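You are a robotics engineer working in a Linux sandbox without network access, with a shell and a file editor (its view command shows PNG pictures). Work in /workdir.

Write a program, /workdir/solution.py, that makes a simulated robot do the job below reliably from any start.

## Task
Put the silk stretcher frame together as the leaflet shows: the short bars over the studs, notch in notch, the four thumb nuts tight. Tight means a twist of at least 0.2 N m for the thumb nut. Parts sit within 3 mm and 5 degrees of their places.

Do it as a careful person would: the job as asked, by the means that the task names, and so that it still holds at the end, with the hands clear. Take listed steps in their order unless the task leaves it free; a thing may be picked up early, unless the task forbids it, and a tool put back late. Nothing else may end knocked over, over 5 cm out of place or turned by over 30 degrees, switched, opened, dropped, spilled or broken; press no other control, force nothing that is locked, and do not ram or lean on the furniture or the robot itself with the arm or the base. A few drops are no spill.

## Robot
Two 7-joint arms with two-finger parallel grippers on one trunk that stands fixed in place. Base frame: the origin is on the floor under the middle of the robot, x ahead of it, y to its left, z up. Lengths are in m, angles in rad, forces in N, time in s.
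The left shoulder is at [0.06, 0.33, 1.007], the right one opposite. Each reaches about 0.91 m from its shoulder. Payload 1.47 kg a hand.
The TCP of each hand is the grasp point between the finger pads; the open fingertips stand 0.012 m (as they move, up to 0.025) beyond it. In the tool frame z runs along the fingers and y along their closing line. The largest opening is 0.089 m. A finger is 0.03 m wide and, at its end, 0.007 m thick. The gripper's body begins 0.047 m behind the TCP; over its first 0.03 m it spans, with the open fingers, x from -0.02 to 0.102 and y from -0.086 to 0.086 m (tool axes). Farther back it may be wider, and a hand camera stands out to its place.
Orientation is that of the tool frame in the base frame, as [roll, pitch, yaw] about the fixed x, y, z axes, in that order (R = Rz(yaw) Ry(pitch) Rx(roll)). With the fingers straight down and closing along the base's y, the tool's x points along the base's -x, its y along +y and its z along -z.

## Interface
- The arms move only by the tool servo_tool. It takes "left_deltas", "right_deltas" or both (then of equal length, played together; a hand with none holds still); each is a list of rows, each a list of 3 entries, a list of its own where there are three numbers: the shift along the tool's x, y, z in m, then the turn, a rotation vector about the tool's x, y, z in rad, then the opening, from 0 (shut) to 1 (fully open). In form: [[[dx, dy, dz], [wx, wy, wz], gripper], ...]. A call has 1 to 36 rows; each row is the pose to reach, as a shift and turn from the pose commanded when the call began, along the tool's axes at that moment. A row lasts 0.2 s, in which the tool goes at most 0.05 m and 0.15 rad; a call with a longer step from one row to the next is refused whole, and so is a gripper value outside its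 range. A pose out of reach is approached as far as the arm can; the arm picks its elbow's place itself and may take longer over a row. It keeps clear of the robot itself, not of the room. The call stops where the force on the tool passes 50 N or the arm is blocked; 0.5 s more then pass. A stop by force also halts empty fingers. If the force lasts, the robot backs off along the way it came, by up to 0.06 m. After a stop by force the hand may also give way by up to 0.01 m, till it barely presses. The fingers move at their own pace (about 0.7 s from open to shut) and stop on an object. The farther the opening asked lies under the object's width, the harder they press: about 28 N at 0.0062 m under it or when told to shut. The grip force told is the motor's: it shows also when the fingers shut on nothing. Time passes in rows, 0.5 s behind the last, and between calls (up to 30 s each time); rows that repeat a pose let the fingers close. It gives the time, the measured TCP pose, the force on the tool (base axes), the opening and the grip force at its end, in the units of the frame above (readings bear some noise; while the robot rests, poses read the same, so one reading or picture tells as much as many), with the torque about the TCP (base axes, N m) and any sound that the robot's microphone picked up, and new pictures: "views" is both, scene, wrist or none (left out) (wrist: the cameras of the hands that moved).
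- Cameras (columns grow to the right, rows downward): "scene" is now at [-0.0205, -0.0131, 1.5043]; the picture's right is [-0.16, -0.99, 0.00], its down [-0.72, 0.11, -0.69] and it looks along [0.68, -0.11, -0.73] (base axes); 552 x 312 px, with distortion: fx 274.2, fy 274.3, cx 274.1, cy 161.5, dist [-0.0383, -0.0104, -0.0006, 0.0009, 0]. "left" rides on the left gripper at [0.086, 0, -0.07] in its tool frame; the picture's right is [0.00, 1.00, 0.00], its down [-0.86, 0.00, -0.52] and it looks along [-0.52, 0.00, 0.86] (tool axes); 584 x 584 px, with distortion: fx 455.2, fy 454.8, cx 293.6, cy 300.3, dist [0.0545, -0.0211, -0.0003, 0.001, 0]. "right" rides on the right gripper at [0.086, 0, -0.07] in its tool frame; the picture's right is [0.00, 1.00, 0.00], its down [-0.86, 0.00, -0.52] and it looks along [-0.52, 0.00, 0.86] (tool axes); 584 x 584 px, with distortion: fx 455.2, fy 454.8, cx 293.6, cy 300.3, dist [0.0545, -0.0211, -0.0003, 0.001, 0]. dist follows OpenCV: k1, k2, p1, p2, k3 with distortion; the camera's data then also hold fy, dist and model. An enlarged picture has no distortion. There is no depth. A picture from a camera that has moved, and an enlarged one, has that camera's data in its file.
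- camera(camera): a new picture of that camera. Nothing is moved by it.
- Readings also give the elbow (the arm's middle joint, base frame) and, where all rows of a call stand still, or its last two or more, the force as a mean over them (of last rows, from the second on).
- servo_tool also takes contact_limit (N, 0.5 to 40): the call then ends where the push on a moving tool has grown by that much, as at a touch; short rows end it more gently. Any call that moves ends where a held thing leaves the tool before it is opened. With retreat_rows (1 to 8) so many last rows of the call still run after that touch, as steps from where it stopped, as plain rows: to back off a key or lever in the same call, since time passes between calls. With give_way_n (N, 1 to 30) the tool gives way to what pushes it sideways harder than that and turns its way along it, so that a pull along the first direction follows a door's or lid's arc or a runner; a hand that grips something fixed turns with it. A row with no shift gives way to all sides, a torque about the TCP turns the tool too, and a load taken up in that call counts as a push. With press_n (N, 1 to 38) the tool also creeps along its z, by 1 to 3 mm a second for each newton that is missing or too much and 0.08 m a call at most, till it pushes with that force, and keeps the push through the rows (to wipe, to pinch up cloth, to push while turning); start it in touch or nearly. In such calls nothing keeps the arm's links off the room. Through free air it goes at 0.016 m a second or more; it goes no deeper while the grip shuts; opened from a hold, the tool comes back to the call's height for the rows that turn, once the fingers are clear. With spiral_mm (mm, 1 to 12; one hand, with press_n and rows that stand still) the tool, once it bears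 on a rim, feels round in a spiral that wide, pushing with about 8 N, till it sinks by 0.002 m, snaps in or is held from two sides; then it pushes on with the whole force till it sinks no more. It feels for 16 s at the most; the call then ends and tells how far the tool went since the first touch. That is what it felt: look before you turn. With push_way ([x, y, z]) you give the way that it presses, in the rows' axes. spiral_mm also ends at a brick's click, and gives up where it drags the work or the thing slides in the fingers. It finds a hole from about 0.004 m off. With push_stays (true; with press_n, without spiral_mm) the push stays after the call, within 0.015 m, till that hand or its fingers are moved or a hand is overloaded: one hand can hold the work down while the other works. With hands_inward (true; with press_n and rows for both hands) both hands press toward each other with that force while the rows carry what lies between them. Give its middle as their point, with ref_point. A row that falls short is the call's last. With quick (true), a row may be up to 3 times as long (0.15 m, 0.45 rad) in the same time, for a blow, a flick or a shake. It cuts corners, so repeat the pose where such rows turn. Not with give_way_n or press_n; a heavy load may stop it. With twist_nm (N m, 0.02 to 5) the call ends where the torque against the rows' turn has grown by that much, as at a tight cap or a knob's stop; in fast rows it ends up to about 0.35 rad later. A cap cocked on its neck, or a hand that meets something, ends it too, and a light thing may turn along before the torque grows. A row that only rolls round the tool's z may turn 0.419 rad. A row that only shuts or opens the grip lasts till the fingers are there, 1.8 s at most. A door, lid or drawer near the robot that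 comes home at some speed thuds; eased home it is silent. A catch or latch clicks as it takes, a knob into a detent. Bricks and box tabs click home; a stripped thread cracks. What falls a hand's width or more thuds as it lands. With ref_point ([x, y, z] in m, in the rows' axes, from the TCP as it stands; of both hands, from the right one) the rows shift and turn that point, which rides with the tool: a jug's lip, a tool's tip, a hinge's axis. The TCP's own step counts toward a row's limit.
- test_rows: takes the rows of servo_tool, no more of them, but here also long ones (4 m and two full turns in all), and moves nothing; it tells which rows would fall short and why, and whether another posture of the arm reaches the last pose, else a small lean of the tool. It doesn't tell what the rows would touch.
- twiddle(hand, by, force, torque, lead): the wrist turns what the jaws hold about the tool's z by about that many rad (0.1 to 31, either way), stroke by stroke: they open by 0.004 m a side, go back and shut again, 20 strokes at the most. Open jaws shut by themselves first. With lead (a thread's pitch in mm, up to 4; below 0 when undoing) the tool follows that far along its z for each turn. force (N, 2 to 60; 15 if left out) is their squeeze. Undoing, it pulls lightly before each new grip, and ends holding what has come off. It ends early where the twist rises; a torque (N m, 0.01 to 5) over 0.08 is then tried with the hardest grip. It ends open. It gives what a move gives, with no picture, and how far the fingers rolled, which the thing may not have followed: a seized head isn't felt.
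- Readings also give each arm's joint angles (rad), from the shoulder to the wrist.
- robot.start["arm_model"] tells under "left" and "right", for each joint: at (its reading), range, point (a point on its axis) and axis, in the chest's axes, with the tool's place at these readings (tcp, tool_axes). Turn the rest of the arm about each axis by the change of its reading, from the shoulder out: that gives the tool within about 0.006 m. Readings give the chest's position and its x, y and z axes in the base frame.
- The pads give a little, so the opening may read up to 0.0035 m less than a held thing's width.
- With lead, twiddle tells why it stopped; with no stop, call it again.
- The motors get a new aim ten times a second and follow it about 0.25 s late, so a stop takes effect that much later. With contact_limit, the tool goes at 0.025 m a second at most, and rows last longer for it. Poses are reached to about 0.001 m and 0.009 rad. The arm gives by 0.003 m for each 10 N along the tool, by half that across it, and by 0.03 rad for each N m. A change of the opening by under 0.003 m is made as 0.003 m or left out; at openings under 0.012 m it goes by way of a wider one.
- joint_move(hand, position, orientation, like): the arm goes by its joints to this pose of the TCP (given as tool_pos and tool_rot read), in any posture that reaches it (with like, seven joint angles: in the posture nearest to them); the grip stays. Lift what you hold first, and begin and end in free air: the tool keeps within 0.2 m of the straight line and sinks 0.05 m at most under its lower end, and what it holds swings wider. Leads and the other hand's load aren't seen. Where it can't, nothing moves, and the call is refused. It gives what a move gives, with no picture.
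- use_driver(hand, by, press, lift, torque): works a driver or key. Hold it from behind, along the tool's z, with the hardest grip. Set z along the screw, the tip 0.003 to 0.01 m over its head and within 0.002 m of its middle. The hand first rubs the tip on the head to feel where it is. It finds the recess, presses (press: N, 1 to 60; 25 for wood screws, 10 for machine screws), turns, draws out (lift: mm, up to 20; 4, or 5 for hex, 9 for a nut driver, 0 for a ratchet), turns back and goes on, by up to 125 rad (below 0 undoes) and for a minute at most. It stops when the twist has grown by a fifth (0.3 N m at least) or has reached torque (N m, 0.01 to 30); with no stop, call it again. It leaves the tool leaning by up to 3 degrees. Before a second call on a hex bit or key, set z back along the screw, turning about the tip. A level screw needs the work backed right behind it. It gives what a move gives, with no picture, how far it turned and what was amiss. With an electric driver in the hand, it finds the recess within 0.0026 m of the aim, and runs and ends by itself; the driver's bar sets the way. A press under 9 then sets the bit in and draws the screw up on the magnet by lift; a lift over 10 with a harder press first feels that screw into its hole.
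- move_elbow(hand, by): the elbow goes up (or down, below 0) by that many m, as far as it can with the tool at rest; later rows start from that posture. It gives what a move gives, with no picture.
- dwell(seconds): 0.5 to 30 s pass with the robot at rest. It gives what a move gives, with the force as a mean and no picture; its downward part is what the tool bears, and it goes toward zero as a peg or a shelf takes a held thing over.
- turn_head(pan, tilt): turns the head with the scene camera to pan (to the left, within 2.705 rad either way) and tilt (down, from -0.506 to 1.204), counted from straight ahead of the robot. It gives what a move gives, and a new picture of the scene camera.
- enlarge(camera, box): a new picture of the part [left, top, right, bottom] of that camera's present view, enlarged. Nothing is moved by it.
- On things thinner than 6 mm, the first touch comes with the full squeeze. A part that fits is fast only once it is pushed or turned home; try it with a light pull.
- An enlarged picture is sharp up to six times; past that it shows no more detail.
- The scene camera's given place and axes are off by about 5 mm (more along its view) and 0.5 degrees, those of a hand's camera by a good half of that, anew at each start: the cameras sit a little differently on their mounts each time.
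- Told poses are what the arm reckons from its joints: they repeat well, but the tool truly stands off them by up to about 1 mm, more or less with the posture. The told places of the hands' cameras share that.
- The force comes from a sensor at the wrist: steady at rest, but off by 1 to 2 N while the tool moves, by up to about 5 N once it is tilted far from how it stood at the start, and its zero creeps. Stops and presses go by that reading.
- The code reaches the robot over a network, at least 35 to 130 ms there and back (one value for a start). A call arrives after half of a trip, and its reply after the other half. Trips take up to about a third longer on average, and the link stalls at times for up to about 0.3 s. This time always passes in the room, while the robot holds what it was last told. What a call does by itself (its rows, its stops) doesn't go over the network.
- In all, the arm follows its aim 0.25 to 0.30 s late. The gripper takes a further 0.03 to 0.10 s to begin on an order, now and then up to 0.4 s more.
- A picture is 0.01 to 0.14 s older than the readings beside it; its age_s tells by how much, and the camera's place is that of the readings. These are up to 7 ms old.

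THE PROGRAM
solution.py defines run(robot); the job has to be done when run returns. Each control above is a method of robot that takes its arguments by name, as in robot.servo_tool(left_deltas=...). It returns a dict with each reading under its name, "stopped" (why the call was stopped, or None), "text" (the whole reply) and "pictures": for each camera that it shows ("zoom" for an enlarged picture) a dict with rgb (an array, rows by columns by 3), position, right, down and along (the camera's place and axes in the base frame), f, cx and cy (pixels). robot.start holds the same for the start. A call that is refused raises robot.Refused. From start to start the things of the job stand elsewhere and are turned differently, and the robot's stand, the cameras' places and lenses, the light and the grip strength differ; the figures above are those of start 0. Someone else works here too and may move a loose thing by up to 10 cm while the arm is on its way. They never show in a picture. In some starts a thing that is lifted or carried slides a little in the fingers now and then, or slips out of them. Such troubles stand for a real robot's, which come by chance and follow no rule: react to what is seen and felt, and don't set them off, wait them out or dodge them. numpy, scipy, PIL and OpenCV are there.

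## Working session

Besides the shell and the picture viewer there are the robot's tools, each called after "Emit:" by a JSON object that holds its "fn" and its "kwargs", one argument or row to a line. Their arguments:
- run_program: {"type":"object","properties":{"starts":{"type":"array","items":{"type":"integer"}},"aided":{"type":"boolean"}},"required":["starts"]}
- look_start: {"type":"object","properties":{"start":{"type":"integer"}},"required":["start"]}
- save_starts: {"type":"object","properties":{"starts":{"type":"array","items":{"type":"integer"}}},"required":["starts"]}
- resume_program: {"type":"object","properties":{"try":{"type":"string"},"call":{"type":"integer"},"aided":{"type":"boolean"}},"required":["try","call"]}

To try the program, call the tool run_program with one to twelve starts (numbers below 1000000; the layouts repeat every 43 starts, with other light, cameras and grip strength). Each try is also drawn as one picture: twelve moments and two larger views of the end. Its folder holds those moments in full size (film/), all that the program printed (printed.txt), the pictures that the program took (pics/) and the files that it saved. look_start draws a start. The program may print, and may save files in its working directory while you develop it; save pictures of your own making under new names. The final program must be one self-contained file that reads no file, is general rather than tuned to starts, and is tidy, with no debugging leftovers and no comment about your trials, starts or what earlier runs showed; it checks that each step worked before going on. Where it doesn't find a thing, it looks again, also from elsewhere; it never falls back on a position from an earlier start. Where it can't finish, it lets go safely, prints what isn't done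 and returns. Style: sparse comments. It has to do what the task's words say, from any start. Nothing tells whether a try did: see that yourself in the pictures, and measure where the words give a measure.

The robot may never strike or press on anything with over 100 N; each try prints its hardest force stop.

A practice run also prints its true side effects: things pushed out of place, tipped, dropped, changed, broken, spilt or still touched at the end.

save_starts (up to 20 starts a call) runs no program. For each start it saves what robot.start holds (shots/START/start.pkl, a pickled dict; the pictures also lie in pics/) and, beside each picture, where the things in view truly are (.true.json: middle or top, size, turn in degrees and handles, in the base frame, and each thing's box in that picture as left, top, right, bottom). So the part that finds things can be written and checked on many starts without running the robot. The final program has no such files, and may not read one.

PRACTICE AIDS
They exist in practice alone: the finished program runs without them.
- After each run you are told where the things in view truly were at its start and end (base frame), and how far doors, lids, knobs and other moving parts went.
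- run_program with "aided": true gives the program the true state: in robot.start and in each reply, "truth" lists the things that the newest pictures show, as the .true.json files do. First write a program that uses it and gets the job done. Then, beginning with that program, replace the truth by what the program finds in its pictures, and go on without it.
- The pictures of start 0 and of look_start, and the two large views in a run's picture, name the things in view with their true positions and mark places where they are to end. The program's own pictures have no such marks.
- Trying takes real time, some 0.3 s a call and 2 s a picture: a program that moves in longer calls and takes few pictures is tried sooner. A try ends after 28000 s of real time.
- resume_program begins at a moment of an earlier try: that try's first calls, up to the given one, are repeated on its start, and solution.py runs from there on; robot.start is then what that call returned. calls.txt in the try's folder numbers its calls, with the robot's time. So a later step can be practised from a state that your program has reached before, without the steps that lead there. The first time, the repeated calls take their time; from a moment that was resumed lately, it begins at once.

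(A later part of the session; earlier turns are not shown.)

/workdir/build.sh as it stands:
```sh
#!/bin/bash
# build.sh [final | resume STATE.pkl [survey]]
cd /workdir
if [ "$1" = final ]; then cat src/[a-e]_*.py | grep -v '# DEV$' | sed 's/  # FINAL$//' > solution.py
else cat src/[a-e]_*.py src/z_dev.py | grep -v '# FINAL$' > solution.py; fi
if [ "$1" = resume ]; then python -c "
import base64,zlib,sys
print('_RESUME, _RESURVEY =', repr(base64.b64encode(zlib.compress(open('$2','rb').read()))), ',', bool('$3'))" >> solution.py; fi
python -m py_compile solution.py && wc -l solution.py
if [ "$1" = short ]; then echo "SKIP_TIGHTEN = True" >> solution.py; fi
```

```bash
cd /workdir && sed -n 330,624p src/e_job.py; echo -----; cat src/z_dev.py
```

```text
            self.drag(part)
        else:
            self.set_aside(neighbour, depth=depth + 1)

    def drag(self, part):
        """Slides a part into the open under the shut fingertips."""
        way = self.planner.way_out(part, self.parts)
        yaws = np.arctan2(way[1], way[0]) + np.array([0.0, np.pi])
        stance, arm = min(((self.planner.stance(arm, part, 0.0, 0.0, [], yaws), arm) for arm in self.arms), key=lambda pair: pair[0])
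        if stance.cost >= NO_WAY:
            raise Setback(f"a {NAME[part.kind]} is out of reach")
        note("drag", arm.name, part.kind, part.pos * 1e3, way)  # DEV
        self.handled = part
        arm.opening = LOOK_OPENING
        self.travel(arm, [*part.middle[:2], TRAVEL + 0.01], stance.yaw)
        part.state[:] = self.expect(part, arm.look()).state
        pos = np.array([*(part.middle + 0.003 * way)[:2], part.heights()[1] + TIP_LENGTH])
        arm.set_opening(0.0)
        arm.go((pos + 0.012 * UP, arm.yaw, 0.0), step=0.012)
        arm.lower((pos, arm.yaw, 0.0), 0.004, 3.0)
        arm.follow([(arm.pos + 0.035 * way, arm.yaw, 0.0)], 0.004, press_n=5.0)
        note("dragged", (arm.pos - pos) * 1e3)  # DEV
        part.state[[X, Y]] += (arm.pos - pos)[:2]
        arm.rise_to(TRAVEL)
        arm.set_opening(LOOK_OPENING)

    def plan_delivery(self, movers, targets):
        """A direct move of one of the parts to one of the targets, after detours if there is none."""
        for _ in range(4):
            plan = self.planner.delivery(movers, targets, self.parts)
            if plan:
                return plan
            self.set_aside(min(movers, key=lambda part: self.planner.ease(part, self.parts)), [target.pos for target in targets])
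        raise Setback(f"a {NAME[movers[0].kind]} cannot be brought to its place")

    def feel_onto_studs(self, arm, target, above, force):
        """Lowers the held part, trying places round the aim till it sinks over the studs."""
        for offset in (np.zeros(3), *ring(0.0013, 6), *(ring(0.0026, 7) if target.kind == "nut" else ())):
            if offset.any():
                arm.rise_to(arm.pose_for(target, arm.yaw, above)[0][2])
                self.measure_load(arm, arm.look())
            pos, yaw, lean = arm.pose_for(target, arm.yaw)
            arm.go((pos + offset + above * UP, yaw, lean), step=0.01)
            gap = arm.lower((pos + offset, yaw, lean), 0.004, force)
            note("feel", target.kind, offset[:2] * 1e3, (arm.load.pos - target.pos) * 1e3, arm.reply[arm.name + "_force"])  # DEV
            if gap < 0.002:
                return gap
        raise Setback(f"the {NAME[target.kind]} does not go over its stud")

    # The leaflet's steps

    def unstack(self):
        """Lays parts that have fallen onto others back on the bench, the topmost first."""
        for _ in range(5):
            perched = [part for part in without(self.parts, *self.mounted("nut")) if part.is_perched()]
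            if not perched:
                return
            part = max(perched, key=lambda part: part.middle[2])
            self.set_aside(part)
            if part.kind in BARS:
                self.survey()
        raise Setback("parts are left lying on each other")

    def clear_site(self):
        for _ in range(10):
            blockers = [part for part in self.loose("short") + self.loose("nut") if self.site.blocked_by(part)]
            if not blockers:
                return
            self.set_aside(min(blockers, key=lambda part: self.planner.ease(part, self.parts)))
        raise Setback("the place for the frame does not get clear")

    def lay_long_bars(self):
        """Lays the long bars side by side, as far apart as the holes of the short bars."""
        for attempt in range(9):
            bars = self.of("long")
            laid = [bar for bar in bars if self.mounted("short") or self.site.has_in_lane(bar)]
            if laid:
                options = [self.planner.delivery(without(bars, bar), [self.partner_of(bar)], self.parts) for bar in laid]
                plan = min(filter(None, options), key=lambda plan: plan.cost, default=None)
                plan = plan or self.plan_delivery(without(bars, laid[0]), [self.partner_of(laid[0])])
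                self.inspect(plan.arm, laid)
                plan = plan._replace(target=self.partner_of(without(bars, plan.part)[0]))
                note("pair", f"{misplacement(plan.part, plan.target) * 1e3:.2f}")  # DEV
                if len(laid) == 2 and misplacement(plan.part, plan.target) < 0.0009 + 0.0001 * attempt:
                    return
            else:
                plan = self.plan_delivery(bars, self.site.lanes)
            arm = plan.arm
            self.take(plan)
            if plan.part not in laid:
                self.carry(arm, plan.target, plan.place.yaw)
                self.put_down(arm, plan.target)
            if laid:
                self.slide_to(arm, plan.target)
            self.let_go(arm)
        raise Setback("the long bars do not come to lie parallel")

    def slide_to(self, arm, target):
        """Slides the held bar on the bench till the arm's readings put its studs at the target's."""
        for _ in range(3):
            pos, yaw, _ = arm.pose_for(target, arm.yaw)
            arm.go((np.array([*pos[:2], arm.pos[2]]), yaw, arm.lean), step=0.004)
            note("slide", f"{misplacement(arm.load, target) * 1e3:.2f}")  # DEV
            if misplacement(arm.load, target) < 0.0006:
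                return

    def seat_short_bar(self):
        seats = [self.seat_near(end.pos) for end in self.site.ends]
        seats = [seat for seat in seats if all(apart(seat.pos, bar.pos) > 0.05 for bar in self.mounted("short"))]
        plan = self.plan_delivery(self.loose("short"), seats)
        arm, bar = plan.arm, plan.part
        self.take(plan)
        view = self.carry(arm, plan.target, plan.place.yaw)
        near, far = sorted(self.of("long"), key=lambda long: long.distance(view.camera()[0]))
        self.measure_joint(near, plan.target.pos, view)
        self.feel_onto_studs(arm, self.seat_near(plan.target.pos), 0.024, 8.0)
        self.let_go(arm)
        seen = self.expect(bar, arm.look(), 0.003, (Z, PITCH))
        if seen.joints()[:, 2].max() > 0.005 or not self.is_mounted(seen):
            raise Setback("a short bar does not sit in its notches")

    def upright_nuts(self):
        """The loose nuts that lie collar down; one is turned over if there is none."""
        for _ in range(6):
            nuts = [nut for nut in self.loose("nut") if not is_askew(nut)]
            if nuts:
                return nuts
            self.set_aside(min(self.loose("nut"), key=lambda nut: nut.tilt))
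        raise Setback("a thumb nut does not come to lie collar down")

    def start_nut(self):
        free = [stud for stud in self.studs() if all(apart(stud, nut.pos) > 0.01 for nut in self.mounted("nut"))]
        plan = self.plan_delivery(self.upright_nuts(), [Part("nut", stud + THREAD_START * UP) for stud in free])
        arm, nut, stud = plan.arm, plan.part, plan.target.pos
        self.take(plan)
        view = self.carry(arm, plan.target, arm.yaw_for(stud, 1.5), 0.04)
        stud = self.measure_joint(min(self.of("long"), key=lambda bar: bar.distance(stud)), stud, view)
        target = Part("nut", stud + THREAD_START * UP)
        arm.go(arm.pose_for(target, arm.yaw, 0.02), step=0.02)
        if self.feel_onto_studs(arm, target, 0.009, 3.0) < -0.003:
            raise Setback("a thumb nut missed its stud")
        arm.load = None
        arm.servo(rolls(0.0, 3.0, 0.0))
        arm.release()
        arm.rise_to(TRAVEL + 0.01)
        nut.state[:] = self.expect(nut, arm.look(), 0.004).state
        nut.state[PITCH] = 0.0

    def hold_frame(self, arm):
        bar = max(self.mounted("short"), key=lambda bar: arm.side * bar.pos[1])
        self.close_on(arm, bar, self.planner.stance(arm, bar, 0.0, 0.0, without(self.parts, bar)))

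    def tighten(self, arm, nut):
        """Screws a nut down stroke by stroke, and pulls it tight."""
        self.handled = nut
        arm.opening = LOOK_OPENING
        above = np.array([*nut.pos[:2], TRAVEL + 0.01])
        self.travel(arm, above, arm.yaw_for(above, -1.5))
        views = [arm.look()]
        arm.go((above, arm.yaw_for(above, 1.5), 0.0))
        views.append(arm.look())
        fits = [locate(nut, view, 0.007) for view in views]
        if not all(map(borne_out, fits)):
            raise Setback("a thumb nut is not on its stud")
        for edges in fits:
            edges.part = nut
        adjust(fits, [([(nut.state, index)], 0.01) for index in (X, Y, Z)], 8)
        note("nut at", nut.pos * 1e3, [shares(edges) for edges in fits])  # DEV
        pos = np.array([*nut.pos[:2], HEIGHT["short"] + 0.005 + TIP_LENGTH])
        start = pos, arm.yaw_for(pos, 1.5), 0.0
        arm.opening = STROKE_OPENING
        if arm.lower(start, step=0.004) > 0.003:
            raise Setback("the fingers met something beside a thumb nut")
        for _ in range(12):
            resisted = arm.servo(2 * (rolls(0.0, 3.0, 0.0) + rolls(3.0, 0.0, STROKE_OPENING)), twist_nm=0.1)
            note("strokes", (arm.pos - pos) * 1e3, f"wrist {arm.wrist_angle(arm.pos, arm.yaw):.2f}", arm.torque, arm.reply[arm.name + "_force"], arm.reply["stopped"])  # DEV
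            if resisted and self.pull_tight(arm, start):
                break
        else:
            raise Setback("a thumb nut does not get tight")
        arm.rise_to(TRAVEL + 0.01)
        nut.state[Z] = HEIGHT["short"]
        seen = self.expect(nut, arm.look(), 0.005)
        if apart(seen.pos, nut.pos) > 0.0018:
            raise Setback("a thumb nut has stuck above the bar")
        self.tight.append(nut)

    def pull_tight(self, arm, start):
        """Turns on in small steps, reading the twist at rest; ends open at `start`. Gives whether it is tight."""
        arm.set_opening(STROKE_OPENING)
        arm.go(start)
        slack = arm.torque[2]
        arm.set_opening(0.0)
        twists = []
        while len(twists) < 36 and not (twists and max(twists) > TWIST_WANTED):
            arm.servo([arm.row(spin=[0.0, 0.0, 0.03])])
            twists.append(arm.torque[2] - slack)
        note("twists", np.array(twists), f"w {arm.width * 1e3:.1f}")  # DEV
        arm.set_opening(STROKE_OPENING)
        arm.go(start)
        return max(twists) > TWIST_NEEDED

    def tighten_nuts(self):
        """Each hand tightens the nuts on its side while the other keeps the frame from turning."""
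        for arm, helper in itertools.permutations(self.arms):
            nuts = sorted(self.of("nut"), key=lambda nut: -arm.side * nut.pos[1])[:2]
            nuts = without(nuts, *self.tight)
            if nuts:
                self.hold_frame(helper)
                for nut in nuts:
                    self.tighten(arm, nut)
                self.let_go(helper)

    def assemble(self):
        if not self.board:
            self.find_bench()
        if not dev_resumed():  # DEV
            self.survey()  # DEV
        self.survey()  # FINAL
        if self.mounted("short"):
            self.site = Site(*np.mean([bar.pos[:2] for bar in self.of("long")], axis=0))
        elif not self.site:
            self.site = self.planner.choose_site(self.parts)
            note("site", self.site.centre * 1e3, f"front {self.board.front:.3f} cost {self.planner.site_cost(self.site, self.parts):.1f}")  # DEV
        dev_mark(self)  # DEV
        self.unstack()
        while self.loose("short"):
            dev_mark(self)  # DEV
            self.clear_site()
            self.lay_long_bars()
            self.seat_short_bar()
        while self.loose("nut"):
            dev_mark(self)  # DEV
            self.start_nut()
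        dev_mark(self)  # DEV
        if SKIP_TIGHTEN: return  # DEV
        self.tighten_nuts()
        self.survey()
        if self.left_to_do():
            raise Setback("the last look shows that something is left to do")

    def lay_down_load(self, arm):
        """Puts the held part on the nearest free spot that the arm gets to."""
        part = arm.load
        pitch = arm.load_pitch if part.kind == "nut" and abs(arm.load_pitch) > 0.6 else 0.0
        for spot in itertools.islice(self.planner.spots(part, self.parts, self.site if part.kind != "long" else None), 0, 600, 12):
            spot = Part(part.kind, spot.pos, spot.yaw, pitch).rest_at(spot.pos)
            stance = self.planner.stance(arm, spot, 0.0, 0.0, without(self.parts, part))
            if stance.cost + self.planner.spot_cost(part, spot) < 4:
                try:
                    self.travel(arm, *arm.pose_for(spot, stance.yaw, 0.05))
                    return self.put_down(arm, spot)
                except Setback as setback:
                    print(f"Setback: {setback}.")
                    if not arm.load:
                        return

    def free_hands(self):
        """Sets down whatever is held and lifts the hands well clear. The part last handled has to be found anew."""
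        for arm in self.arms:
            if arm.load and arm.load.heights()[0] > 0.005:
                self.lay_down_load(arm)
            if arm.pos[2] < 0.12:
                arm.release()
                arm.follow([(np.array([*arm.pos[:2], 0.125]), arm.yaw, arm.lean)], 0.015)
        self.parts, self.handled = without(self.parts, self.handled), None

    def withdraw(self):
        self.free_hands()
        for arm in sorted(self.arms, key=lambda arm: -arm.side * arm.pos[1]) if self.board else ():
            self.park(arm)


def run(robot):
    job = Job(robot)
    dev_start(job, robot)  # DEV
    setbacks = []
    while len(setbacks) < 30 and not (setbacks and setbacks.count(setbacks[-1]) > 5):
        try:
            if setbacks:
                job.free_hands()
                dev_mark(job)  # DEV
            job.assemble()
            break
        except (Setback, robot.Refused) as setback:
            print(f"Setback: {setback}.")
            dev_setback(job, setback)  # DEV
            setbacks.append((str(setback), job.left_to_do()))
    left = job.left_to_do()
    print(f"Not done. Left are {left}." if left else "The frame is together and its four thumb nuts are tight.")
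    for _ in range(3):
        try:
            return job.withdraw()
        except (Setback, robot.Refused) as setback:
            print(f"Setback: {setback}.")
-----


import pickle, time as _time
np.set_printoptions(precision=2, suppress=True, linewidth=250)
_DEV = {"job": None, "n": 0, "setbacks": 0, "t0": _time.time()}
MAX_SETBACKS = 14
FAULTS = {}
SKIP_TIGHTEN = False
_RESUME, _RESURVEY = None, False


def note(*words):
    job = _DEV["job"]
    t = max(arm.reply["time_s"] for arm in job.arms) if job else 0
    with open("notes.txt", "a") as f:
        print(f"{t:6.1f} c{_DEV.get('calls', 0)}", *words, file=f)


def shares(edges):
    return "/".join("-" if s is None else f"{s:.2f}" for s in map(edges.support, range(2 if edges.part.kind == "nut" else 6)))


def keep(picture, arm):
    _DEV["n"] += 1
    name = f"v{_DEV['n']:03d}"
    job = _DEV["job"]
    cv2.imwrite(name + ".png", np.asarray(picture["rgb"])[..., ::-1])
    pickle.dump(dict({k: v for k, v in picture.items() if k != "rgb"}, mount=arm.mount.copy(), arm=arm.name, pos=arm.pos, yaw=arm.yaw,
                     parts=[(p.kind, p.state.copy()) for p in job.parts]), open(name + ".pkl", "wb"))
    return name


class _Counting:
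    def __init__(self, robot):
        self._robot = robot

    def __getattr__(self, name):
        thing = getattr(self._robot, name)
        if name in ("start", "Refused"):
            return thing

        def call(**kw):
            _DEV["calls"] = _DEV.get("calls", 0) + 1
            reply = thing(**kw)
            truth = reply.get("truth") or ()
            for item in truth.get("things", ()) if isinstance(truth, dict) else truth:
                if "centre" in item:
                    _DEV.setdefault("truth", {})[item["name"][0], tuple(np.round(item["centre"], 3))] = item
            for line in reply.get("text", "").splitlines():
                if "sound" in line or "heard" in line or "thud" in line or "crack" in line:
                    note("SOUND", line)
            if reply.get("stopped") and "by as much as was asked" not in reply["stopped"] and "torque grew" not in reply["stopped"]:
                note("STOPPED", reply["stopped"])
            return reply
        return call


def dev_start(job, robot):
    _DEV["job"] = job
    for arm in job.arms:
        arm.robot = _Counting(robot)
    if _RESUME:
        import base64, zlib
        d = pickle.loads(zlib.decompress(base64.b64decode(_RESUME)))
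        _DEV["calls"] = d["calls"]
        _DEV["resumed"] = not _RESURVEY
        for arm, state in zip(job.arms, d["arms"]):
            arm.__dict__.update(state)
        job.board = Board.__new__(Board)
        job.board.__dict__.update(d["board"])
        job.parts = [Part(k, s[:3], *s[3:]) for k, s in d["parts"]]
        job.tight = [job.parts[i] for i in d["tight"]]
        for arm in job.arms:
            arm.read(robot.start)
        job.site = d["site"] and Site(*d["site"])
        job.planner = Planner(job.arms, job.board) if d["site"] else None


def dev_truth(job):
    truth = _DEV.pop("truth", {})
    if truth:
        note("truth", *[f"{t['name'][0]}{np.round((np.array(t['centre']) - [0, 0, 0.9]) * 1e3).astype(int).tolist()}y{t['yaw']:.0f}t{t['tilt']}"
                        for t in sorted(truth.values(), key=lambda t: t["name"]) if "bar" in t["name"] or "nut" in t["name"]])


_carry = Job.carry


def _faulty_carry(self, arm, target, yaw, aside=0.0):
    """Test only: lets the part fall over another one."""
    rng = _DEV.setdefault("rng", np.random.default_rng(int(abs(arm.pos[0]) * 1e6)))
    kind = arm.load.kind
    if FAULTS.get(kind, 0) > 0 and rng.random() < 0.6:
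        others = [p for p in without(self.parts, arm.load) if arm.spare_reach(p.pos + TRAVEL * UP) > 0.04 and (kind != "nut" or p.kind != "nut")]
        if others:
            FAULTS[kind] -= 1
            other = others[rng.integers(len(others))]
            point = other.point(rng.uniform(-1, 1) * HALF_LENGTH[other.kind] * 0.9, rng.uniform(-0.022, 0.022))
            point[0] = np.clip(point[0], self.board.front + 0.06, self.board.front + 0.2)
            if arm.spare_reach(point + TRAVEL * UP) < 0.01:
                point = other.pos
            self.travel(arm, [*point[:2], TRAVEL], arm.yaw_for(point, rng.uniform(-1.6, 1.6)))
            note("FAULT", kind, arm.load.state * 1e3)
            arm.load, arm.opening = None, 0.06
            arm.servo([arm.row()] * 3)
            arm.set_opening(0.0)
            raise Setback(f"injected drop of a {kind} {FAULTS[kind]}")
    return _carry(self, arm, target, yaw, aside)


Job.carry = _faulty_carry


def dev_resumed():
    return _DEV.pop("resumed", False)


def dev_mark(job):
    _DEV.pop("truth", None)
    d = dict(calls=_DEV.get("calls", 0), board={k: np.float32(v) if np.ndim(v) else v for k, v in job.board.__dict__.items()},
             arms=[{k: v for k, v in arm.__dict__.items() if k not in ("robot", "reply", "load")} for arm in job.arms],
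             parts=[(p.kind, p.state.copy()) for p in job.parts], tight=[i for i, p in enumerate(job.parts) if p in job.tight],
             site=job.site and tuple(job.site.centre[:2]))
    pickle.dump(d, open(f"state_{d['calls']}.pkl", "wb"))
    note("mark")


def dev_setback(job, setback):
    note("SETBACK", setback)
    _DEV["setbacks"] += 1
    if _DEV["setbacks"] > MAX_SETBACKS:
        raise SystemExit("too many setbacks")
```

```bash
cd /workdir && ./build.sh && tail -3 solution.py && cat dev/sum.sh && cat dev/t10.py && cat dev/show.py && cat dev/t7.py | head -40 && nproc
```

```text
1802 solution.py
    _DEV["setbacks"] += 1
    if _DEV["setbacks"] > MAX_SETBACKS:
        raise SystemExit("too many setbacks")
#!/bin/bash
# short digest of the runs NNN
for d in /workdir/runs/$1_*; do echo "== $(basename $d)"; grep -E "SETBACK|SLID|SOUND|STOPPED|stop |refused|survey ([^4]|4.{0,120}$)" $d/notes.txt | cut -c1-${2:-220}
echo "  takes $(grep -c ' take ' $d/notes.txt) feels: $(grep ' feel ' $d/notes.txt | sed -E 's/.*feel (.)[a-z]* \[[^]]*\] \[ *[^ ]+ +[^ ]+ +([^] ]+) *\].*/\1\2/' | tr '\n' ' ') pairs: $(grep ' pair ' $d/notes.txt | awk '{print $4}' | tr '\n' ' ') untw $(grep -c untwisted $d/notes.txt)"
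grep ' twists ' $d/notes.txt | sed -E 's/.*(.{18})\] (w.*)/ \1 \2;/' | tr -d '\n'; echo; done
exec(open('dev/t7.py').read().split("if __name__=='__main__':\n  for")[0])
def note(*a): pass
CASES=[('024_start8',range(20,24),'long',(525,-458,31),157),('024_start6',range(22,32),'short',(495,-122,23),-53),('024_start6',range(33,37),'short',(493,-106,23),-61),
       ('024_start7',None,'short',(503,-189,22),149),('024_start1',None,'short',(544,-346,14),-13)]
def pics(run,t0,t1):
    return [int(l.split()[-1][1:]) for l in open(f'runs/{run}/notes.txt') if ' pic ' in l and t0<float(l.split()[0])<=t1]
CASES[3]=('024_start7',pics('024_start7',423,497))+CASES[3][2:]
CASES[4]=('024_start1',pics('024_start1',420,493))+CASES[4][2:]
if __name__=='__main__':
  rows=[]
  for run,ns,kind,c,yaw in CASES:
    vs=[loadv(run,n) for n in ns]; c=np.array(c)/1e3
    part=Part(kind,c-[0,0,0.012],np.radians(yaw))
    top=most_telling(part,[v for _,v,_ in vs[:4]])
    rest=[v for _,v,_ in vs if v not in top]
    top+=most_telling(part,rest)[:1]
    ims=[crop(d,v,[],c,1.3,440) for v in top for d,w,_ in vs if w is v]
    rows.append(np.hstack(ims))
  cv2.imwrite('dev/m.png',np.vstack([rows[0],rows[1],rows[3],rows[4]]))
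"""show.py run out n [n...]: draws the fits of the recorded parts in these pictures"""
import sys,pickle,glob
exec(open('src/a_head.py').read()+open('src/b_vision.py').read()+open('dev/viz.py').read())
np.set_printoptions(precision=2,suppress=True,linewidth=200)
def loadv(run,n):
    d=pickle.load(open(f'runs/{run}/v{n:03d}.pkl','rb')); d['rgb']=cv2.imread(f'runs/{run}/v{n:03d}.png')[...,::-1]
    return d,View(d,d['mount']),[Part(k,s[:3],*s[3:]) for k,s in d['parts']]
if __name__=='__main__':
    run=sys.argv[1]; ims=[]
    for n in map(int,sys.argv[2:]):
        d,v,parts=loadv(run,n)
        fits=[locate(p,v,0.005,without(parts,p)) for p in parts]
        im=draw(fits,d['rgb'],2 if len(sys.argv)==3 else 1.2 if len(sys.argv)<=6 else 1)
        cv2.putText(im,str(n),(4,16),0,0.5,(0,0,255),1); ims.append(im)
    cols=1 if len(ims)==1 else 2 if len(ims)<=4 else 3
    while len(ims)%cols: ims.append(ims[0]*0)
    cv2.imwrite('dev/m.png',np.vstack([np.hstack(ims[i:i+cols]) for i in range(0,len(ims),cols)]))
exec(open('dev/show.py').read().split("if __name__")[0])
vs=[loadv('020_start33',n) for n in (54,62,63)]
def crop(d,v,fits,P,z=7,size=420):
    p=v.project(P[None])[0]
    M=np.array([[z,0,size/2-z*p[0]],[0,z,size/2-z*p[1]]])
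    im=cv2.warpAffine(np.ascontiguousarray(d['rgb'][...,::-1]),M,(size,size),flags=cv2.INTER_CUBIC)
    for e in fits:
        ok=e.found&(np.abs(e.misfit())<3)
        for q,k in zip(e.predicted(),ok): cv2.circle(im,tuple((M@np.r_[q,1]).round().astype(int).tolist()),2,(0,160,0) if k else (0,0,255),-1)
    return im
if __name__=='__main__':
  for COLLAR_HEIGHT,COLLAR_RADIUS,COLLAR_BORE in itertools.product((0.004,0.005,0.006),(0.0075,0.008,0.0085),(0.0034,0.0038)):
    nut=Part('nut',[0,0,0],0,np.pi).rest_at([0.521,-0.352,0])
    fits=[locate(nut,v,0.008) for d,v,_ in vs]
    print(COLLAR_HEIGHT,COLLAR_RADIUS,COLLAR_BORE,[(np.round([e.support(g) or -1 for g in range(3)],2).tolist()) for e in fits],np.ptp([e.part.pos for e in fits],axis=0)*1e3)
2
```

Emit:
{"fn": "run_program", "kwargs": {
  "starts": [12,13,14,15,16,17,18,19,21,22,23,24]
}}

```text
start 12: the program ran to its end; ended at 408 s after 224 calls; force stops 0; side effects: none; picture: runs/025_start12/film.png
truly, at the start (base frame, m): long frame bar middle [0.529, -0.154, 0.914], turned -90.0 degrees; long frame bar middle [0.435, -0.179, 0.914], turned -86.0 degrees; short frame bar middle [0.36, 0.011, 0.909], turned -101.0 degrees; short frame bar middle [0.481, -0.385, 0.909], turned 6.0 degrees; thumb nut middle [0.316, -0.214, 0.907], turned 53.0 degrees; thumb nut middle [0.351, -0.464, 0.907], turned -42.0 degrees; thumb nut middle [0.432, 0.037, 0.907], turned -123.0 degrees; thumb nut middle [0.339, -0.276, 0.907], turned -52.0 degrees; frame leaflet middle [0.699, -0.25, 1.02], turned -90.0 degrees
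truly, at the end (base frame, m): long frame bar middle [0.486, 0.231, 0.914], turned -90.0 degrees; long frame bar middle [0.357, 0.23, 0.914], turned -90.0 degrees; short frame bar middle [0.421, 0.346, 0.909], turned 0.0 degrees; short frame bar middle [0.422, 0.116, 0.909], turned 0.0 degrees; thumb nut middle [0.316, -0.214, 0.907], turned 53.0 degrees; thumb nut middle [0.357, 0.115, 0.931], turned -53.0 degrees; thumb nut middle [0.486, 0.346, 0.931], turned -150.0 degrees
Setback: the short bar slipped out of the fingers.
Setback: the short bar slipped out of the fingers.
Setback: the right arm was held up on its way.
Setback: the right arm was held up on its way.
Setback: the right arm was held up on its way.
Setback: the right arm was held up on its way.
Setback: the right arm was held up on its way.
Setback: the right arm was held up on its way.
Not done. Left are thumb nuts to put on: 1, thumb nuts to tighten: 4.
Setback: the right arm was held up on its way.
Setback: the right arm was held up on its way.
Setback: the right arm was held up on its way.

start 13: the program ran to its end; ended at 821 s after 378 calls; force stops 0; side effects: none; picture: runs/025_start13/film.png
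truly, at the start (base frame, m): long frame bar middle [0.59, -0.142, 0.914], turned -95.0 degrees; long frame bar middle [0.475, 0.05, 0.914], turned 99.0 degrees; short frame bar middle [0.627, 0.211, 0.909], turned -89.0 degrees; short frame bar middle [0.525, -0.393, 0.909], turned -2.0 degrees; thumb nut middle [0.489, -0.274, 0.907], turned -159.0 degrees; thumb nut middle [0.493, -0.192, 0.907], turned -135.0 degrees; thumb nut middle [0.574, 0.145, 0.907], turned 138.0 degrees
truly, at the end (base frame, m): long frame bar middle [0.583, -0.058, 0.914], turned -91.0 degrees; long frame bar middle [0.453, -0.059, 0.914], turned 89.0 degrees; short frame bar middle [0.52, 0.057, 0.909], turned 0.0 degrees; short frame bar middle [0.516, -0.173, 0.909], turned 0.0 degrees; thumb nut middle [0.455, 0.056, 0.925], turned -34.0 degrees; thumb nut middle [0.582, -0.173, 0.925], turned -65.0 degrees; thumb nut middle [0.585, 0.057, 0.925], turned -152.0 degrees; thumb nut middle [0.451, -0.174, 0.925], turned 173.0 degrees
Setback: the thumb nut slipped out of the fingers.
The frame is together and its four thumb nuts are tight.

start 14: the program ran to its end; ended at 899 s after 406 calls; force stops 0; side effects: none; picture: runs/025_start14/film.png
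truly, at the start (base frame, m): long frame bar middle [0.573, -0.195, 0.914], turned -95.0 degrees; long frame bar middle [0.505, -0.303, 0.914], turned -89.0 degrees; short frame bar middle [0.415, -0.085, 0.909], turned 63.0 degrees; short frame bar middle [0.515, -0.502, 0.909], turned -12.0 degrees; thumb nut middle [0.506, 0.06, 0.907], turned 98.0 degrees; thumb nut middle [0.371, -0.497, 0.907], turned -26.0 degrees; thumb nut middle [0.587, 0.148, 0.907], turned 91.0 degrees; thumb nut middle [0.409, -0.395, 0.907], turned -177.0 degrees
truly, at the end (base frame, m): long frame bar middle [0.405, -0.131, 0.914], turned -91.0 degrees; long frame bar middle [0.535, -0.131, 0.914], turned -90.0 degrees; short frame bar middle [0.471, -0.016, 0.909], turned 180.0 degrees; short frame bar middle [0.47, -0.245, 0.909], turned 0.0 degrees; thumb nut middle [0.406, -0.016, 0.925], turned 158.0 degrees; thumb nut middle [0.534, -0.246, 0.925], turned 90.0 degrees; thumb nut middle [0.536, -0.016, 0.925], turned 5.0 degrees; thumb nut middle [0.404, -0.246, 0.925], turned -69.0 degrees
Setback: the thumb nut slipped out of the fingers.
The frame is together and its four thumb nuts are tight.

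start 15: the program ran to its end; ended at 823 s after 533 calls; force stops 0; side effects: none; picture: runs/025_start15/film.png
truly, at the start (base frame, m): long frame bar middle [0.673, -0.054, 0.914], turned -83.0 degrees; long frame bar middle [0.565, -0.062, 0.914], turned -92.0 degrees; short frame bar middle [0.565, 0.157, 0.909], turned -3.0 degrees; short frame bar middle [0.494, -0.181, 0.909], turned -90.0 degrees; thumb nut middle [0.679, 0.268, 0.907], turned 113.0 degrees; thumb nut middle [0.525, -0.32, 0.907], turned 141.0 degrees; thumb nut middle [0.702, 0.212, 0.907], turned -93.0 degrees; thumb nut middle [0.603, -0.29, 0.907], turned -76.0 degrees
truly, at the end (base frame, m): long frame bar middle [0.636, -0.041, 0.914], turned -90.0 degrees; long frame bar middle [0.506, -0.042, 0.914], turned -90.0 degrees; short frame bar middle [0.57, 0.074, 0.909], turned 1.0 degrees; short frame bar middle [0.55, 0.301, 0.909], turned -90.0 degrees; thumb nut middle [0.679, 0.268, 0.907], turned 113.0 degrees; thumb nut middle [0.525, -0.32, 0.907], turned 141.0 degrees; thumb nut middle [0.702, 0.212, 0.907], turned -93.0 degrees; thumb nut middle [0.603, -0.29, 0.907], turned -76.0 degrees
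Setback: a short bar cannot be brought to its place.
Setback: a short bar cannot be brought to its place.
Setback: a short bar cannot be brought to its place.
Setback: a short bar cannot be brought to its place.
Setback: a short bar cannot be brought to its place.
Setback: a short bar cannot be brought to its place.
Not done. Left are short bars to seat: 1, thumb nuts to put on: 4, thumb nuts to tighten: 4.

start 16: the program ran to its end; ended at 829 s after 372 calls; force stops 0; side effects: none; picture: runs/025_start16/film.png
truly, at the start (base frame, m): long frame bar middle [0.597, -0.096, 0.914], turned -89.0 degrees; long frame bar middle [0.527, -0.084, 0.914], turned -91.0 degrees; short frame bar middle [0.423, -0.025, 0.909], turned -107.0 degrees; short frame bar middle [0.511, -0.319, 0.909], turned -1.0 degrees; thumb nut middle [0.594, 0.278, 0.907], turned 99.0 degrees; thumb nut middle [0.456, -0.19, 0.907], turned -50.0 degrees; thumb nut middle [0.538, 0.106, 0.907], turned -133.0 degrees; thumb nut middle [0.396, -0.381, 0.907], turned 15.0 degrees
truly, at the end (base frame, m): long frame bar middle [0.536, -0.001, 0.914], turned -90.0 degrees; long frame bar middle [0.406, 0.001, 0.914], turned -90.0 degrees; short frame bar middle [0.47, 0.115, 0.909], turned 0.0 degrees; short frame bar middle [0.471, -0.115, 0.909], turned -1.0 degrees; thumb nut middle [0.405, 0.116, 0.925], turned -67.0 degrees; thumb nut middle [0.536, -0.116, 0.925], turned 35.0 degrees; thumb nut middle [0.535, 0.114, 0.925], turned -61.0 degrees; thumb nut middle [0.406, -0.114, 0.925], turned 140.0 degrees
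Setback: a thumb nut is not where it should be.
The frame is together and its four thumb nuts are tight.

start 17: the program ran to its end; ended at 922 s after 419 calls; force stops 0; side effects: none; picture: runs/025_start17/film.png
truly, at the start (base frame, m): long frame bar middle [0.617, -0.265, 0.914], turned -83.0 degrees; long frame bar middle [0.55, -0.23, 0.914], turned -90.0 degrees; short frame bar middle [0.609, 0.087, 0.909], turned 100.0 degrees; short frame bar middle [0.529, -0.475, 0.909], turned 9.0 degrees; thumb nut middle [0.532, 0.163, 0.907], turned 127.0 degrees; thumb nut middle [0.46, -0.328, 0.907], turned -26.0 degrees; thumb nut middle [0.495, -0.134, 0.907], turned -39.0 degrees
truly, at the end (base frame, m): long frame bar middle [0.455, -0.018, 0.914], turned -92.0 degrees; long frame bar middle [0.585, -0.028, 0.914], turned -92.0 degrees; short frame bar middle [0.524, 0.092, 0.909], turned 176.0 degrees; short frame bar middle [0.516, -0.138, 0.909], turned -4.0 degrees; thumb nut middle [0.459, 0.097, 0.925], turned -172.0 degrees; thumb nut middle [0.581, -0.143, 0.925], turned 70.0 degrees; thumb nut middle [0.588, 0.087, 0.925], turned 168.0 degrees; thumb nut middle [0.452, -0.133, 0.925], turned 165.0 degrees
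Setback: the thumb nut slipped out of the fingers.
Setback: the short bar slipped out of the fingers.
Setback: a thumb nut is not where it should be.
The frame is together and its four thumb nuts are tight.

start 18: the program ran to its end; ended at 893 s after 386 calls; force stops 0; side effects: none; picture: runs/025_start18/film.png
truly, at the start (base frame, m): long frame bar middle [0.651, -0.037, 0.914], turned -93.0 degrees; long frame bar middle [0.574, -0.054, 0.914], turned -93.0 degrees; short frame bar middle [0.518, 0.028, 0.909], turned -87.0 degrees; short frame bar middle [0.57, -0.247, 0.909], turned 0.0 degrees; thumb nut middle [0.546, 0.247, 0.907], turned 104.0 degrees; thumb nut middle [0.485, -0.347, 0.907], turned 133.0 degrees; thumb nut middle [0.552, 0.17, 0.907], turned -126.0 degrees; thumb nut middle [0.668, -0.332, 0.907], turned 174.0 degrees
truly, at the end (base frame, m): long frame bar middle [0.634, -0.02, 0.914], turned -91.0 degrees; long frame bar middle [0.504, -0.019, 0.914], turned -91.0 degrees; short frame bar middle [0.57, 0.095, 0.909], turned -1.0 degrees; short frame bar middle [0.567, -0.134, 0.909], turned 0.0 degrees; thumb nut middle [0.502, -0.134, 0.925], turned 143.0 degrees; thumb nut middle [0.506, 0.096, 0.925], turned 85.0 degrees; thumb nut middle [0.635, 0.095, 0.925], turned -58.0 degrees; thumb nut middle [0.632, -0.135, 0.925], turned -92.0 degrees
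Setback: something is in the way of the long bar.
Setback: something is in the way of the long bar.
Setback: something is in the way of the long bar.
Setback: the right arm was held up on its way.
Setback: the right arm was held up on its way.
Setback: the left arm was held up on its way.
The frame is together and its four thumb nuts are tight.

start 19: the program ran to its end; ended at 795 s after 381 calls; force stops 0; side effects: none; picture: runs/025_start19/film.png
truly, at the start (base frame, m): long frame bar middle [0.69, -0.076, 0.914], turned -92.0 degrees; long frame bar middle [0.595, -0.077, 0.914], turned -85.0 degrees; short frame bar middle [0.579, 0.204, 0.909], turned 93.0 degrees; short frame bar middle [0.582, -0.282, 0.909], turned -11.0 degrees; thumb nut middle [0.479, -0.032, 0.907], turned -85.0 degrees; thumb nut middle [0.531, -0.137, 0.907], turned -152.0 degrees; thumb nut middle [0.657, 0.116, 0.907], turned 122.0 degrees; thumb nut middle [0.692, -0.345, 0.907], turned 0.0 degrees
truly, at the end (base frame, m): long frame bar middle [0.494, -0.072, 0.914], turned -90.0 degrees; long frame bar middle [0.624, -0.07, 0.914], turned -90.0 degrees; short frame bar middle [0.559, 0.043, 0.909], turned -179.0 degrees; short frame bar middle [0.56, -0.186, 0.909], turned 1.0 degrees; thumb nut middle [0.493, 0.043, 0.925], turned 4.0 degrees; thumb nut middle [0.625, -0.185, 0.925], turned -64.0 degrees; thumb nut middle [0.624, 0.045, 0.925], turned -150.0 degrees; thumb nut middle [0.494, -0.187, 0.925], turned -52.0 degrees
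Setback: the short bar slipped out of the fingers.
The frame is together and its four thumb nuts are tight.

start 21: the program ran to its end; ended at 847 s after 373 calls; force stops 0; side effects: none; picture: runs/025_start21/film.png
truly, at the start (base frame, m): long frame bar middle [0.622, -0.008, 0.914], turned 94.0 degrees; long frame bar middle [0.561, -0.092, 0.914], turned -89.0 degrees; short frame bar middle [0.52, 0.296, 0.909], turned -92.0 degrees; short frame bar middle [0.469, -0.121, 0.909], turned -114.0 degrees; thumb nut middle [0.654, 0.242, 0.907], turned 108.0 degrees; thumb nut middle [0.434, -0.269, 0.907], turned -9.0 degrees; thumb nut middle [0.558, 0.139, 0.907], turned -15.0 degrees; thumb nut middle [0.537, -0.277, 0.907], turned -157.0 degrees
truly, at the end (base frame, m): long frame bar middle [0.584, -0.052, 0.914], turned 90.0 degrees; long frame bar middle [0.454, -0.05, 0.914], turned -90.0 degrees; short frame bar middle [0.518, -0.166, 0.909], turned -1.0 degrees; short frame bar middle [0.519, 0.064, 0.909], turned -1.0 degrees; thumb nut middle [0.453, -0.165, 0.925], turned -86.0 degrees; thumb nut middle [0.583, -0.167, 0.925], turned 71.0 degrees; thumb nut middle [0.585, 0.063, 0.925], turned 74.0 degrees; thumb nut middle [0.455, 0.065, 0.925], turned -35.0 degrees
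Setback: the long bar slipped out of the fingers.
Setback: the thumb nut slipped out of the fingers.
The frame is together and its four thumb nuts are tight.

start 22: the program ran to its end; ended at 771 s after 340 calls; force stops 0; side effects: none; picture: runs/025_start22/film.png
truly, at the start (base frame, m): long frame bar middle [0.583, -0.212, 0.914], turned -93.0 degrees; long frame bar middle [0.514, -0.207, 0.914], turned -92.0 degrees; short frame bar middle [0.49, -0.025, 0.909], turned 0.0 degrees; short frame bar middle [0.415, -0.447, 0.909], turned -103.0 degrees; thumb nut middle [0.475, 0.089, 0.907], turned 113.0 degrees; thumb nut middle [0.453, -0.24, 0.907], turned 78.0 degrees; thumb nut middle [0.404, -0.165, 0.907], turned 14.0 degrees; thumb nut middle [0.546, -0.414, 0.907], turned 123.0 degrees
truly, at the end (base frame, m): long frame bar middle [0.514, 0.159, 0.914], turned -91.0 degrees; long frame bar middle [0.384, 0.16, 0.914], turned -91.0 degrees; short frame bar middle [0.45, 0.274, 0.909], turned 0.0 degrees; short frame bar middle [0.448, 0.045, 0.909], turned 0.0 degrees; thumb nut middle [0.385, 0.275, 0.925], turned -150.0 degrees; thumb nut middle [0.383, 0.045, 0.925], turned -166.0 degrees; thumb nut middle [0.515, 0.274, 0.925], turned 138.0 degrees; thumb nut middle [0.512, 0.044, 0.925], turned -105.0 degrees
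The frame is together and its four thumb nuts are tight.

start 23: the program ran to its end; ended at 866 s after 417 calls; force stops 0; side effects: none; picture: runs/025_start23/film.png
truly, at the start (base frame, m): long frame bar middle [0.588, -0.114, 0.914], turned -94.0 degrees; long frame bar middle [0.472, -0.149, 0.914], turned 77.0 degrees; short frame bar middle [0.459, 0.085, 0.909], turned -10.0 degrees; short frame bar middle [0.499, -0.387, 0.909], turned 2.0 degrees; thumb nut middle [0.6, 0.107, 0.907], turned -30.0 degrees; thumb nut middle [0.363, -0.093, 0.907], turned -55.0 degrees; thumb nut middle [0.592, 0.221, 0.907], turned -135.0 degrees; thumb nut middle [0.654, -0.437, 0.907], turned -105.0 degrees; frame leaflet middle [0.749, -0.2, 1.02], turned -90.0 degrees
truly, at the end (base frame, m): long frame bar middle [0.535, -0.119, 0.914], turned -90.0 degrees; long frame bar middle [0.404, -0.118, 0.914], turned 89.0 degrees; short frame bar middle [0.471, -0.004, 0.909], turned 0.0 degrees; short frame bar middle [0.469, -0.233, 0.909], turned -1.0 degrees; thumb nut middle [0.535, -0.004, 0.925], turned 161.0 degrees; thumb nut middle [0.403, -0.233, 0.925], turned -4.0 degrees; thumb nut middle [0.405, -0.003, 0.925], turned 49.0 degrees; thumb nut middle [0.534, -0.234, 0.925], turned 89.0 degrees
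Setback: the fingers did not close on the thumb nut.
The frame is together and its four thumb nuts are tight.

start 24: the program ran to its end; ended at 987 s after 478 calls; force stops 0; side effects: none; picture: runs/025_start24/film.png
truly, at the start (base frame, m): long frame bar middle [0.633, -0.213, 0.914], turned -88.0 degrees; long frame bar middle [0.547, -0.247, 0.914], turned -86.0 degrees; short frame bar middle [0.567, 0.029, 0.909], turned 15.0 degrees; short frame bar middle [0.447, -0.237, 0.909], turned -77.0 degrees; thumb nut middle [0.437, -0.054, 0.907], turned -52.0 degrees; thumb nut middle [0.532, -0.493, 0.907], turned -137.0 degrees; thumb nut middle [0.65, 0.1, 0.907], turned 71.0 degrees
truly, at the end (base frame, m): long frame bar middle [0.573, 0.039, 0.914], turned -90.0 degrees; long frame bar middle [0.443, 0.039, 0.914], turned -90.0 degrees; short frame bar middle [0.507, 0.154, 0.909], turned 180.0 degrees; short frame bar middle [0.508, -0.075, 0.909], turned -180.0 degrees; thumb nut middle [0.573, -0.076, 0.925], turned 21.0 degrees; thumb nut middle [0.443, -0.076, 0.925], turned 21.0 degrees; thumb nut middle [0.572, 0.154, 0.925], turned -65.0 degrees; thumb nut middle [0.443, 0.154, 0.925], turned 24.0 degrees
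Setback: the long bar slipped out of the fingers.
Setback: the long bar slipped out of the fingers.
Setback: the long bar slipped out of the fingers.
Setback: the thumb nut slipped out of the fingers.
The frame is together and its four thumb nuts are tight.
```

```bash
cd /workdir && grep -vE " pic | expect | mark" runs/025_start12/notes.txt | cut -c1-330 | tail -42
```

```text
 255.7 c131 closed right short w 28.1 22.0 [ 0.13  0.02 -0.1 ] [ 0.2  -0.26 -0.23  2.42 -0.07  0.98 -0.08]
 263.0 c136 SLID [ 0.71 -0.08 -0.97  0.01 17.07  0.  ]
 268.4 c138 feel short [0. 0.] [ 0.67  0.29 -1.51] [0.1, 0.8, 3.1]
 279.0 c144 pair 0.44
 279.0 c144 take left short [356.55 -60.99   0.  ] -> [420.67 345.72   0.  ] cost 0.3 shift 0 lean 0.0 space 0.084
 288.9 c149 closed left short w 28.1 21.7 [0.25 0.58 0.24] [ 0.24  0.13  0.7   2.04 -0.1   1.   -0.58]
 300.0 c155 feel short [0. 0.] [ 0.49  0.19 -0.41] [-2.4, 0.0, 6.0]
 303.5 c158 take right nut [ 340.23 -277.75    0.  ] -> [485.56 114.9   23.5 ] cost 0.0 shift 0 lean 0.0 space 0.029
 315.7 c164 closed right nut w 24.8 21.4 [-0.05  0.17  0.27] [ 0.56 -0.66 -0.34  2.7  -0.23  1.09  0.13]
 327.1 c171 feel nut [0. 0.] [-0.1  -0.23  1.21] [-0.5, 0.0, -2.3]
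 332.2 c175 take left nut [433.42  36.46   0.  ] -> [486.74 344.23  23.5 ] cost 0.0 shift 0 lean 0.0 space 0.034
 345.8 c181 closed left nut w 26.5 21.9 [-0.12  0.22 -0.18] [ 0.01  0.07  0.67  2.09 -0.05  1.   -0.08]
 357.6 c188 feel nut [0. 0.] [-0.13  0.02  1.44] [-0.1, 0.1, 0.1]
 362.5 c192 take right nut [ 352.19 -465.59    0.  ] -> [357.01 117.22  23.5 ] cost 0.0 shift 0 lean 0.0 space 0.211
 374.5 c198 closed right nut w 26.5 21.7 [0.31 0.17 0.14] [ 1.11 -1.48 -1.04  2.48 -1.08  1.81  1.05]
 388.5 c207 feel nut [0. 0.] [ 0.73 -0.28  2.31] [0.1, -0.1, -1.9]
 392.8 c211 feel nut [1.3 0. ] [1.8  0.22 0.2 ] [0.3, -0.5, -0.2]
 397.7 c215 take left nut [ 316.94 -215.37    0.  ] -> [356.33 344.82  23.5 ] cost 0.3 shift 0 lean 0.0 space 0.270
 397.7 c215 twisted right [0.36 0.12 0.09] [ 3.03 -0.68 -1.69  1.69 -0.69  1.41  1.96]
 399.4 c216 stop None [0.34 0.11 0.17] (array([0.33, 0.12, 0.22]), np.float64(2.623593468282116), 0.0) [ 3.06 -0.59 -1.63  1.52 -0.59  1.58  1.93] ['right hand out of reach, approached as far as the arm can: row 4 (row 4: joint 1 at its end (1 is at the shoulder); short by 0.016 m and 0.0 rad)', "right joints allow a turn about 
 399.4 c216 SETBACK the right arm was held up on its way
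 399.4 c216 twisted right [0.34 0.11 0.17] [ 3.06 -0.59 -1.63  1.52 -0.59  1.58  1.93]
 400.4 c217 stop None [0.34 0.11 0.18] (array([0.33, 0.11, 0.22]), np.float64(2.623603839006134), 0.0) [ 3.07 -0.55 -1.66  1.49 -0.55  1.59  1.9 ] ['right hand out of reach, approached as far as the arm can: row 2 (row 2: joint 1 at its end (1 is at the shoulder); short by 0.013 m and 0.0 rad)', "right joints allow a turn about 
 400.4 c217 SETBACK the right arm was held up on its way
 400.4 c217 twisted right [0.34 0.11 0.18] [ 3.07 -0.55 -1.66  1.49 -0.55  1.59  1.9 ]
 401.4 c218 stop None [0.34 0.11 0.18] (array([0.33, 0.11, 0.22]), np.float64(2.6215998389230966), 0.0) [ 3.06 -0.59 -1.61  1.49 -0.59  1.62  1.93] ['right hand out of reach, approached as far as the arm can: row 2 (row 2: joint 1 at its end (1 is at the shoulder); short by 0.036 m and 0.0 rad)', "right joints allow a turn about
 401.4 c218 SETBACK the right arm was held up on its way
 401.4 c218 twisted right [0.34 0.11 0.18] [ 3.06 -0.59 -1.61  1.49 -0.59  1.62  1.93]
 402.5 c219 stop None [0.34 0.11 0.19] (array([0.33, 0.11, 0.22]), np.float64(2.623599838923097), 0.0) [ 3.06 -0.59 -1.61  1.48 -0.59  1.62  1.93] ['right hand out of reach, approached as far as the arm can: row 2 (row 2: joint 1 at its end (1 is at the shoulder); short by 0.036 m and 0.0 rad)', "right joints allow a turn about 
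 402.5 c219 SETBACK the right arm was held up on its way
 402.5 c219 twisted right [0.34 0.11 0.19] [ 3.06 -0.59 -1.61  1.48 -0.59  1.62  1.93]
 403.5 c220 stop None [0.33 0.11 0.2 ] (array([0.33, 0.11, 0.22]), np.float64(2.614567505111851), 0.0) [ 3.06 -0.61 -1.57  1.46 -0.61  1.66  1.95] ['right hand out of reach, approached as far as the arm can: row 2 (row 2: joint 1 at its end (1 is at the shoulder); short by 0.023 m and 0.0 rad)', "right joints allow a turn about 
 403.5 c220 SETBACK the right arm was held up on its way
 403.5 c220 twisted right [0.33 0.11 0.2 ] [ 3.06 -0.61 -1.57  1.46 -0.61  1.66  1.95]
 404.5 c221 stop None [0.34 0.11 0.2 ] (array([0.33, 0.11, 0.22]), np.float64(2.614542319862255), 0.0) [ 3.06 -0.61 -1.57  1.45 -0.61  1.66  1.95] ['right hand out of reach, approached as far as the arm can: row 2 (row 2: joint 1 at its end (1 is at the shoulder); short by 0.022 m and 0.017 rad)', "right joints allow a turn abou
 404.5 c221 SETBACK the right arm was held up on its way
 404.5 c221 twisted right [0.34 0.11 0.2 ] [ 3.06 -0.61 -1.57  1.45 -0.61  1.66  1.95]
 405.6 c222 stop None [0.34 0.11 0.2 ] (array([0.33, 0.11, 0.22]), np.float64(2.6125696902560773), 0.0) [ 3.06 -0.61 -1.57  1.45 -0.61  1.67  1.95] ['right hand out of reach, approached as far as the arm can: row 2 (row 2: joint 1 at its end (1 is at the shoulder); short by 0.022 m and 0.0 rad)', "right joints allow a turn about
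 405.6 c222 twisted right [0.34 0.11 0.2 ] [ 3.06 -0.61 -1.57  1.45 -0.61  1.67  1.95]
 406.6 c223 stop None [0.34 0.11 0.2 ] (array([0.33, 0.11, 0.22]), np.float64(2.6125696902560773), 0.0) [ 3.06 -0.61 -1.57  1.45 -0.61  1.67  1.95] ['right hand out of reach, approached as far as the arm can: row 2 (row 2: joint 1 at its end (1 is at the shoulder); short by 0.022 m and 0.0 rad)', "right joints allow a turn about
 406.6 c223 twisted right [0.34 0.11 0.2 ] [ 3.06 -0.61 -1.57  1.45 -0.61  1.67  1.95]
 407.6 c224 stop None [0.34 0.11 0.2 ] (array([0.33, 0.11, 0.22]), np.float64(2.603570282801856), 0.0) [ 3.06 -0.61 -1.58  1.44 -0.61  1.67  1.95] ['right hand out of reach, approached as far as the arm can: row 2 (row 2: joint 1 at its end (1 is at the shoulder); short by 0.021 m and 0.017 rad)', "right joints allow a turn abou
```

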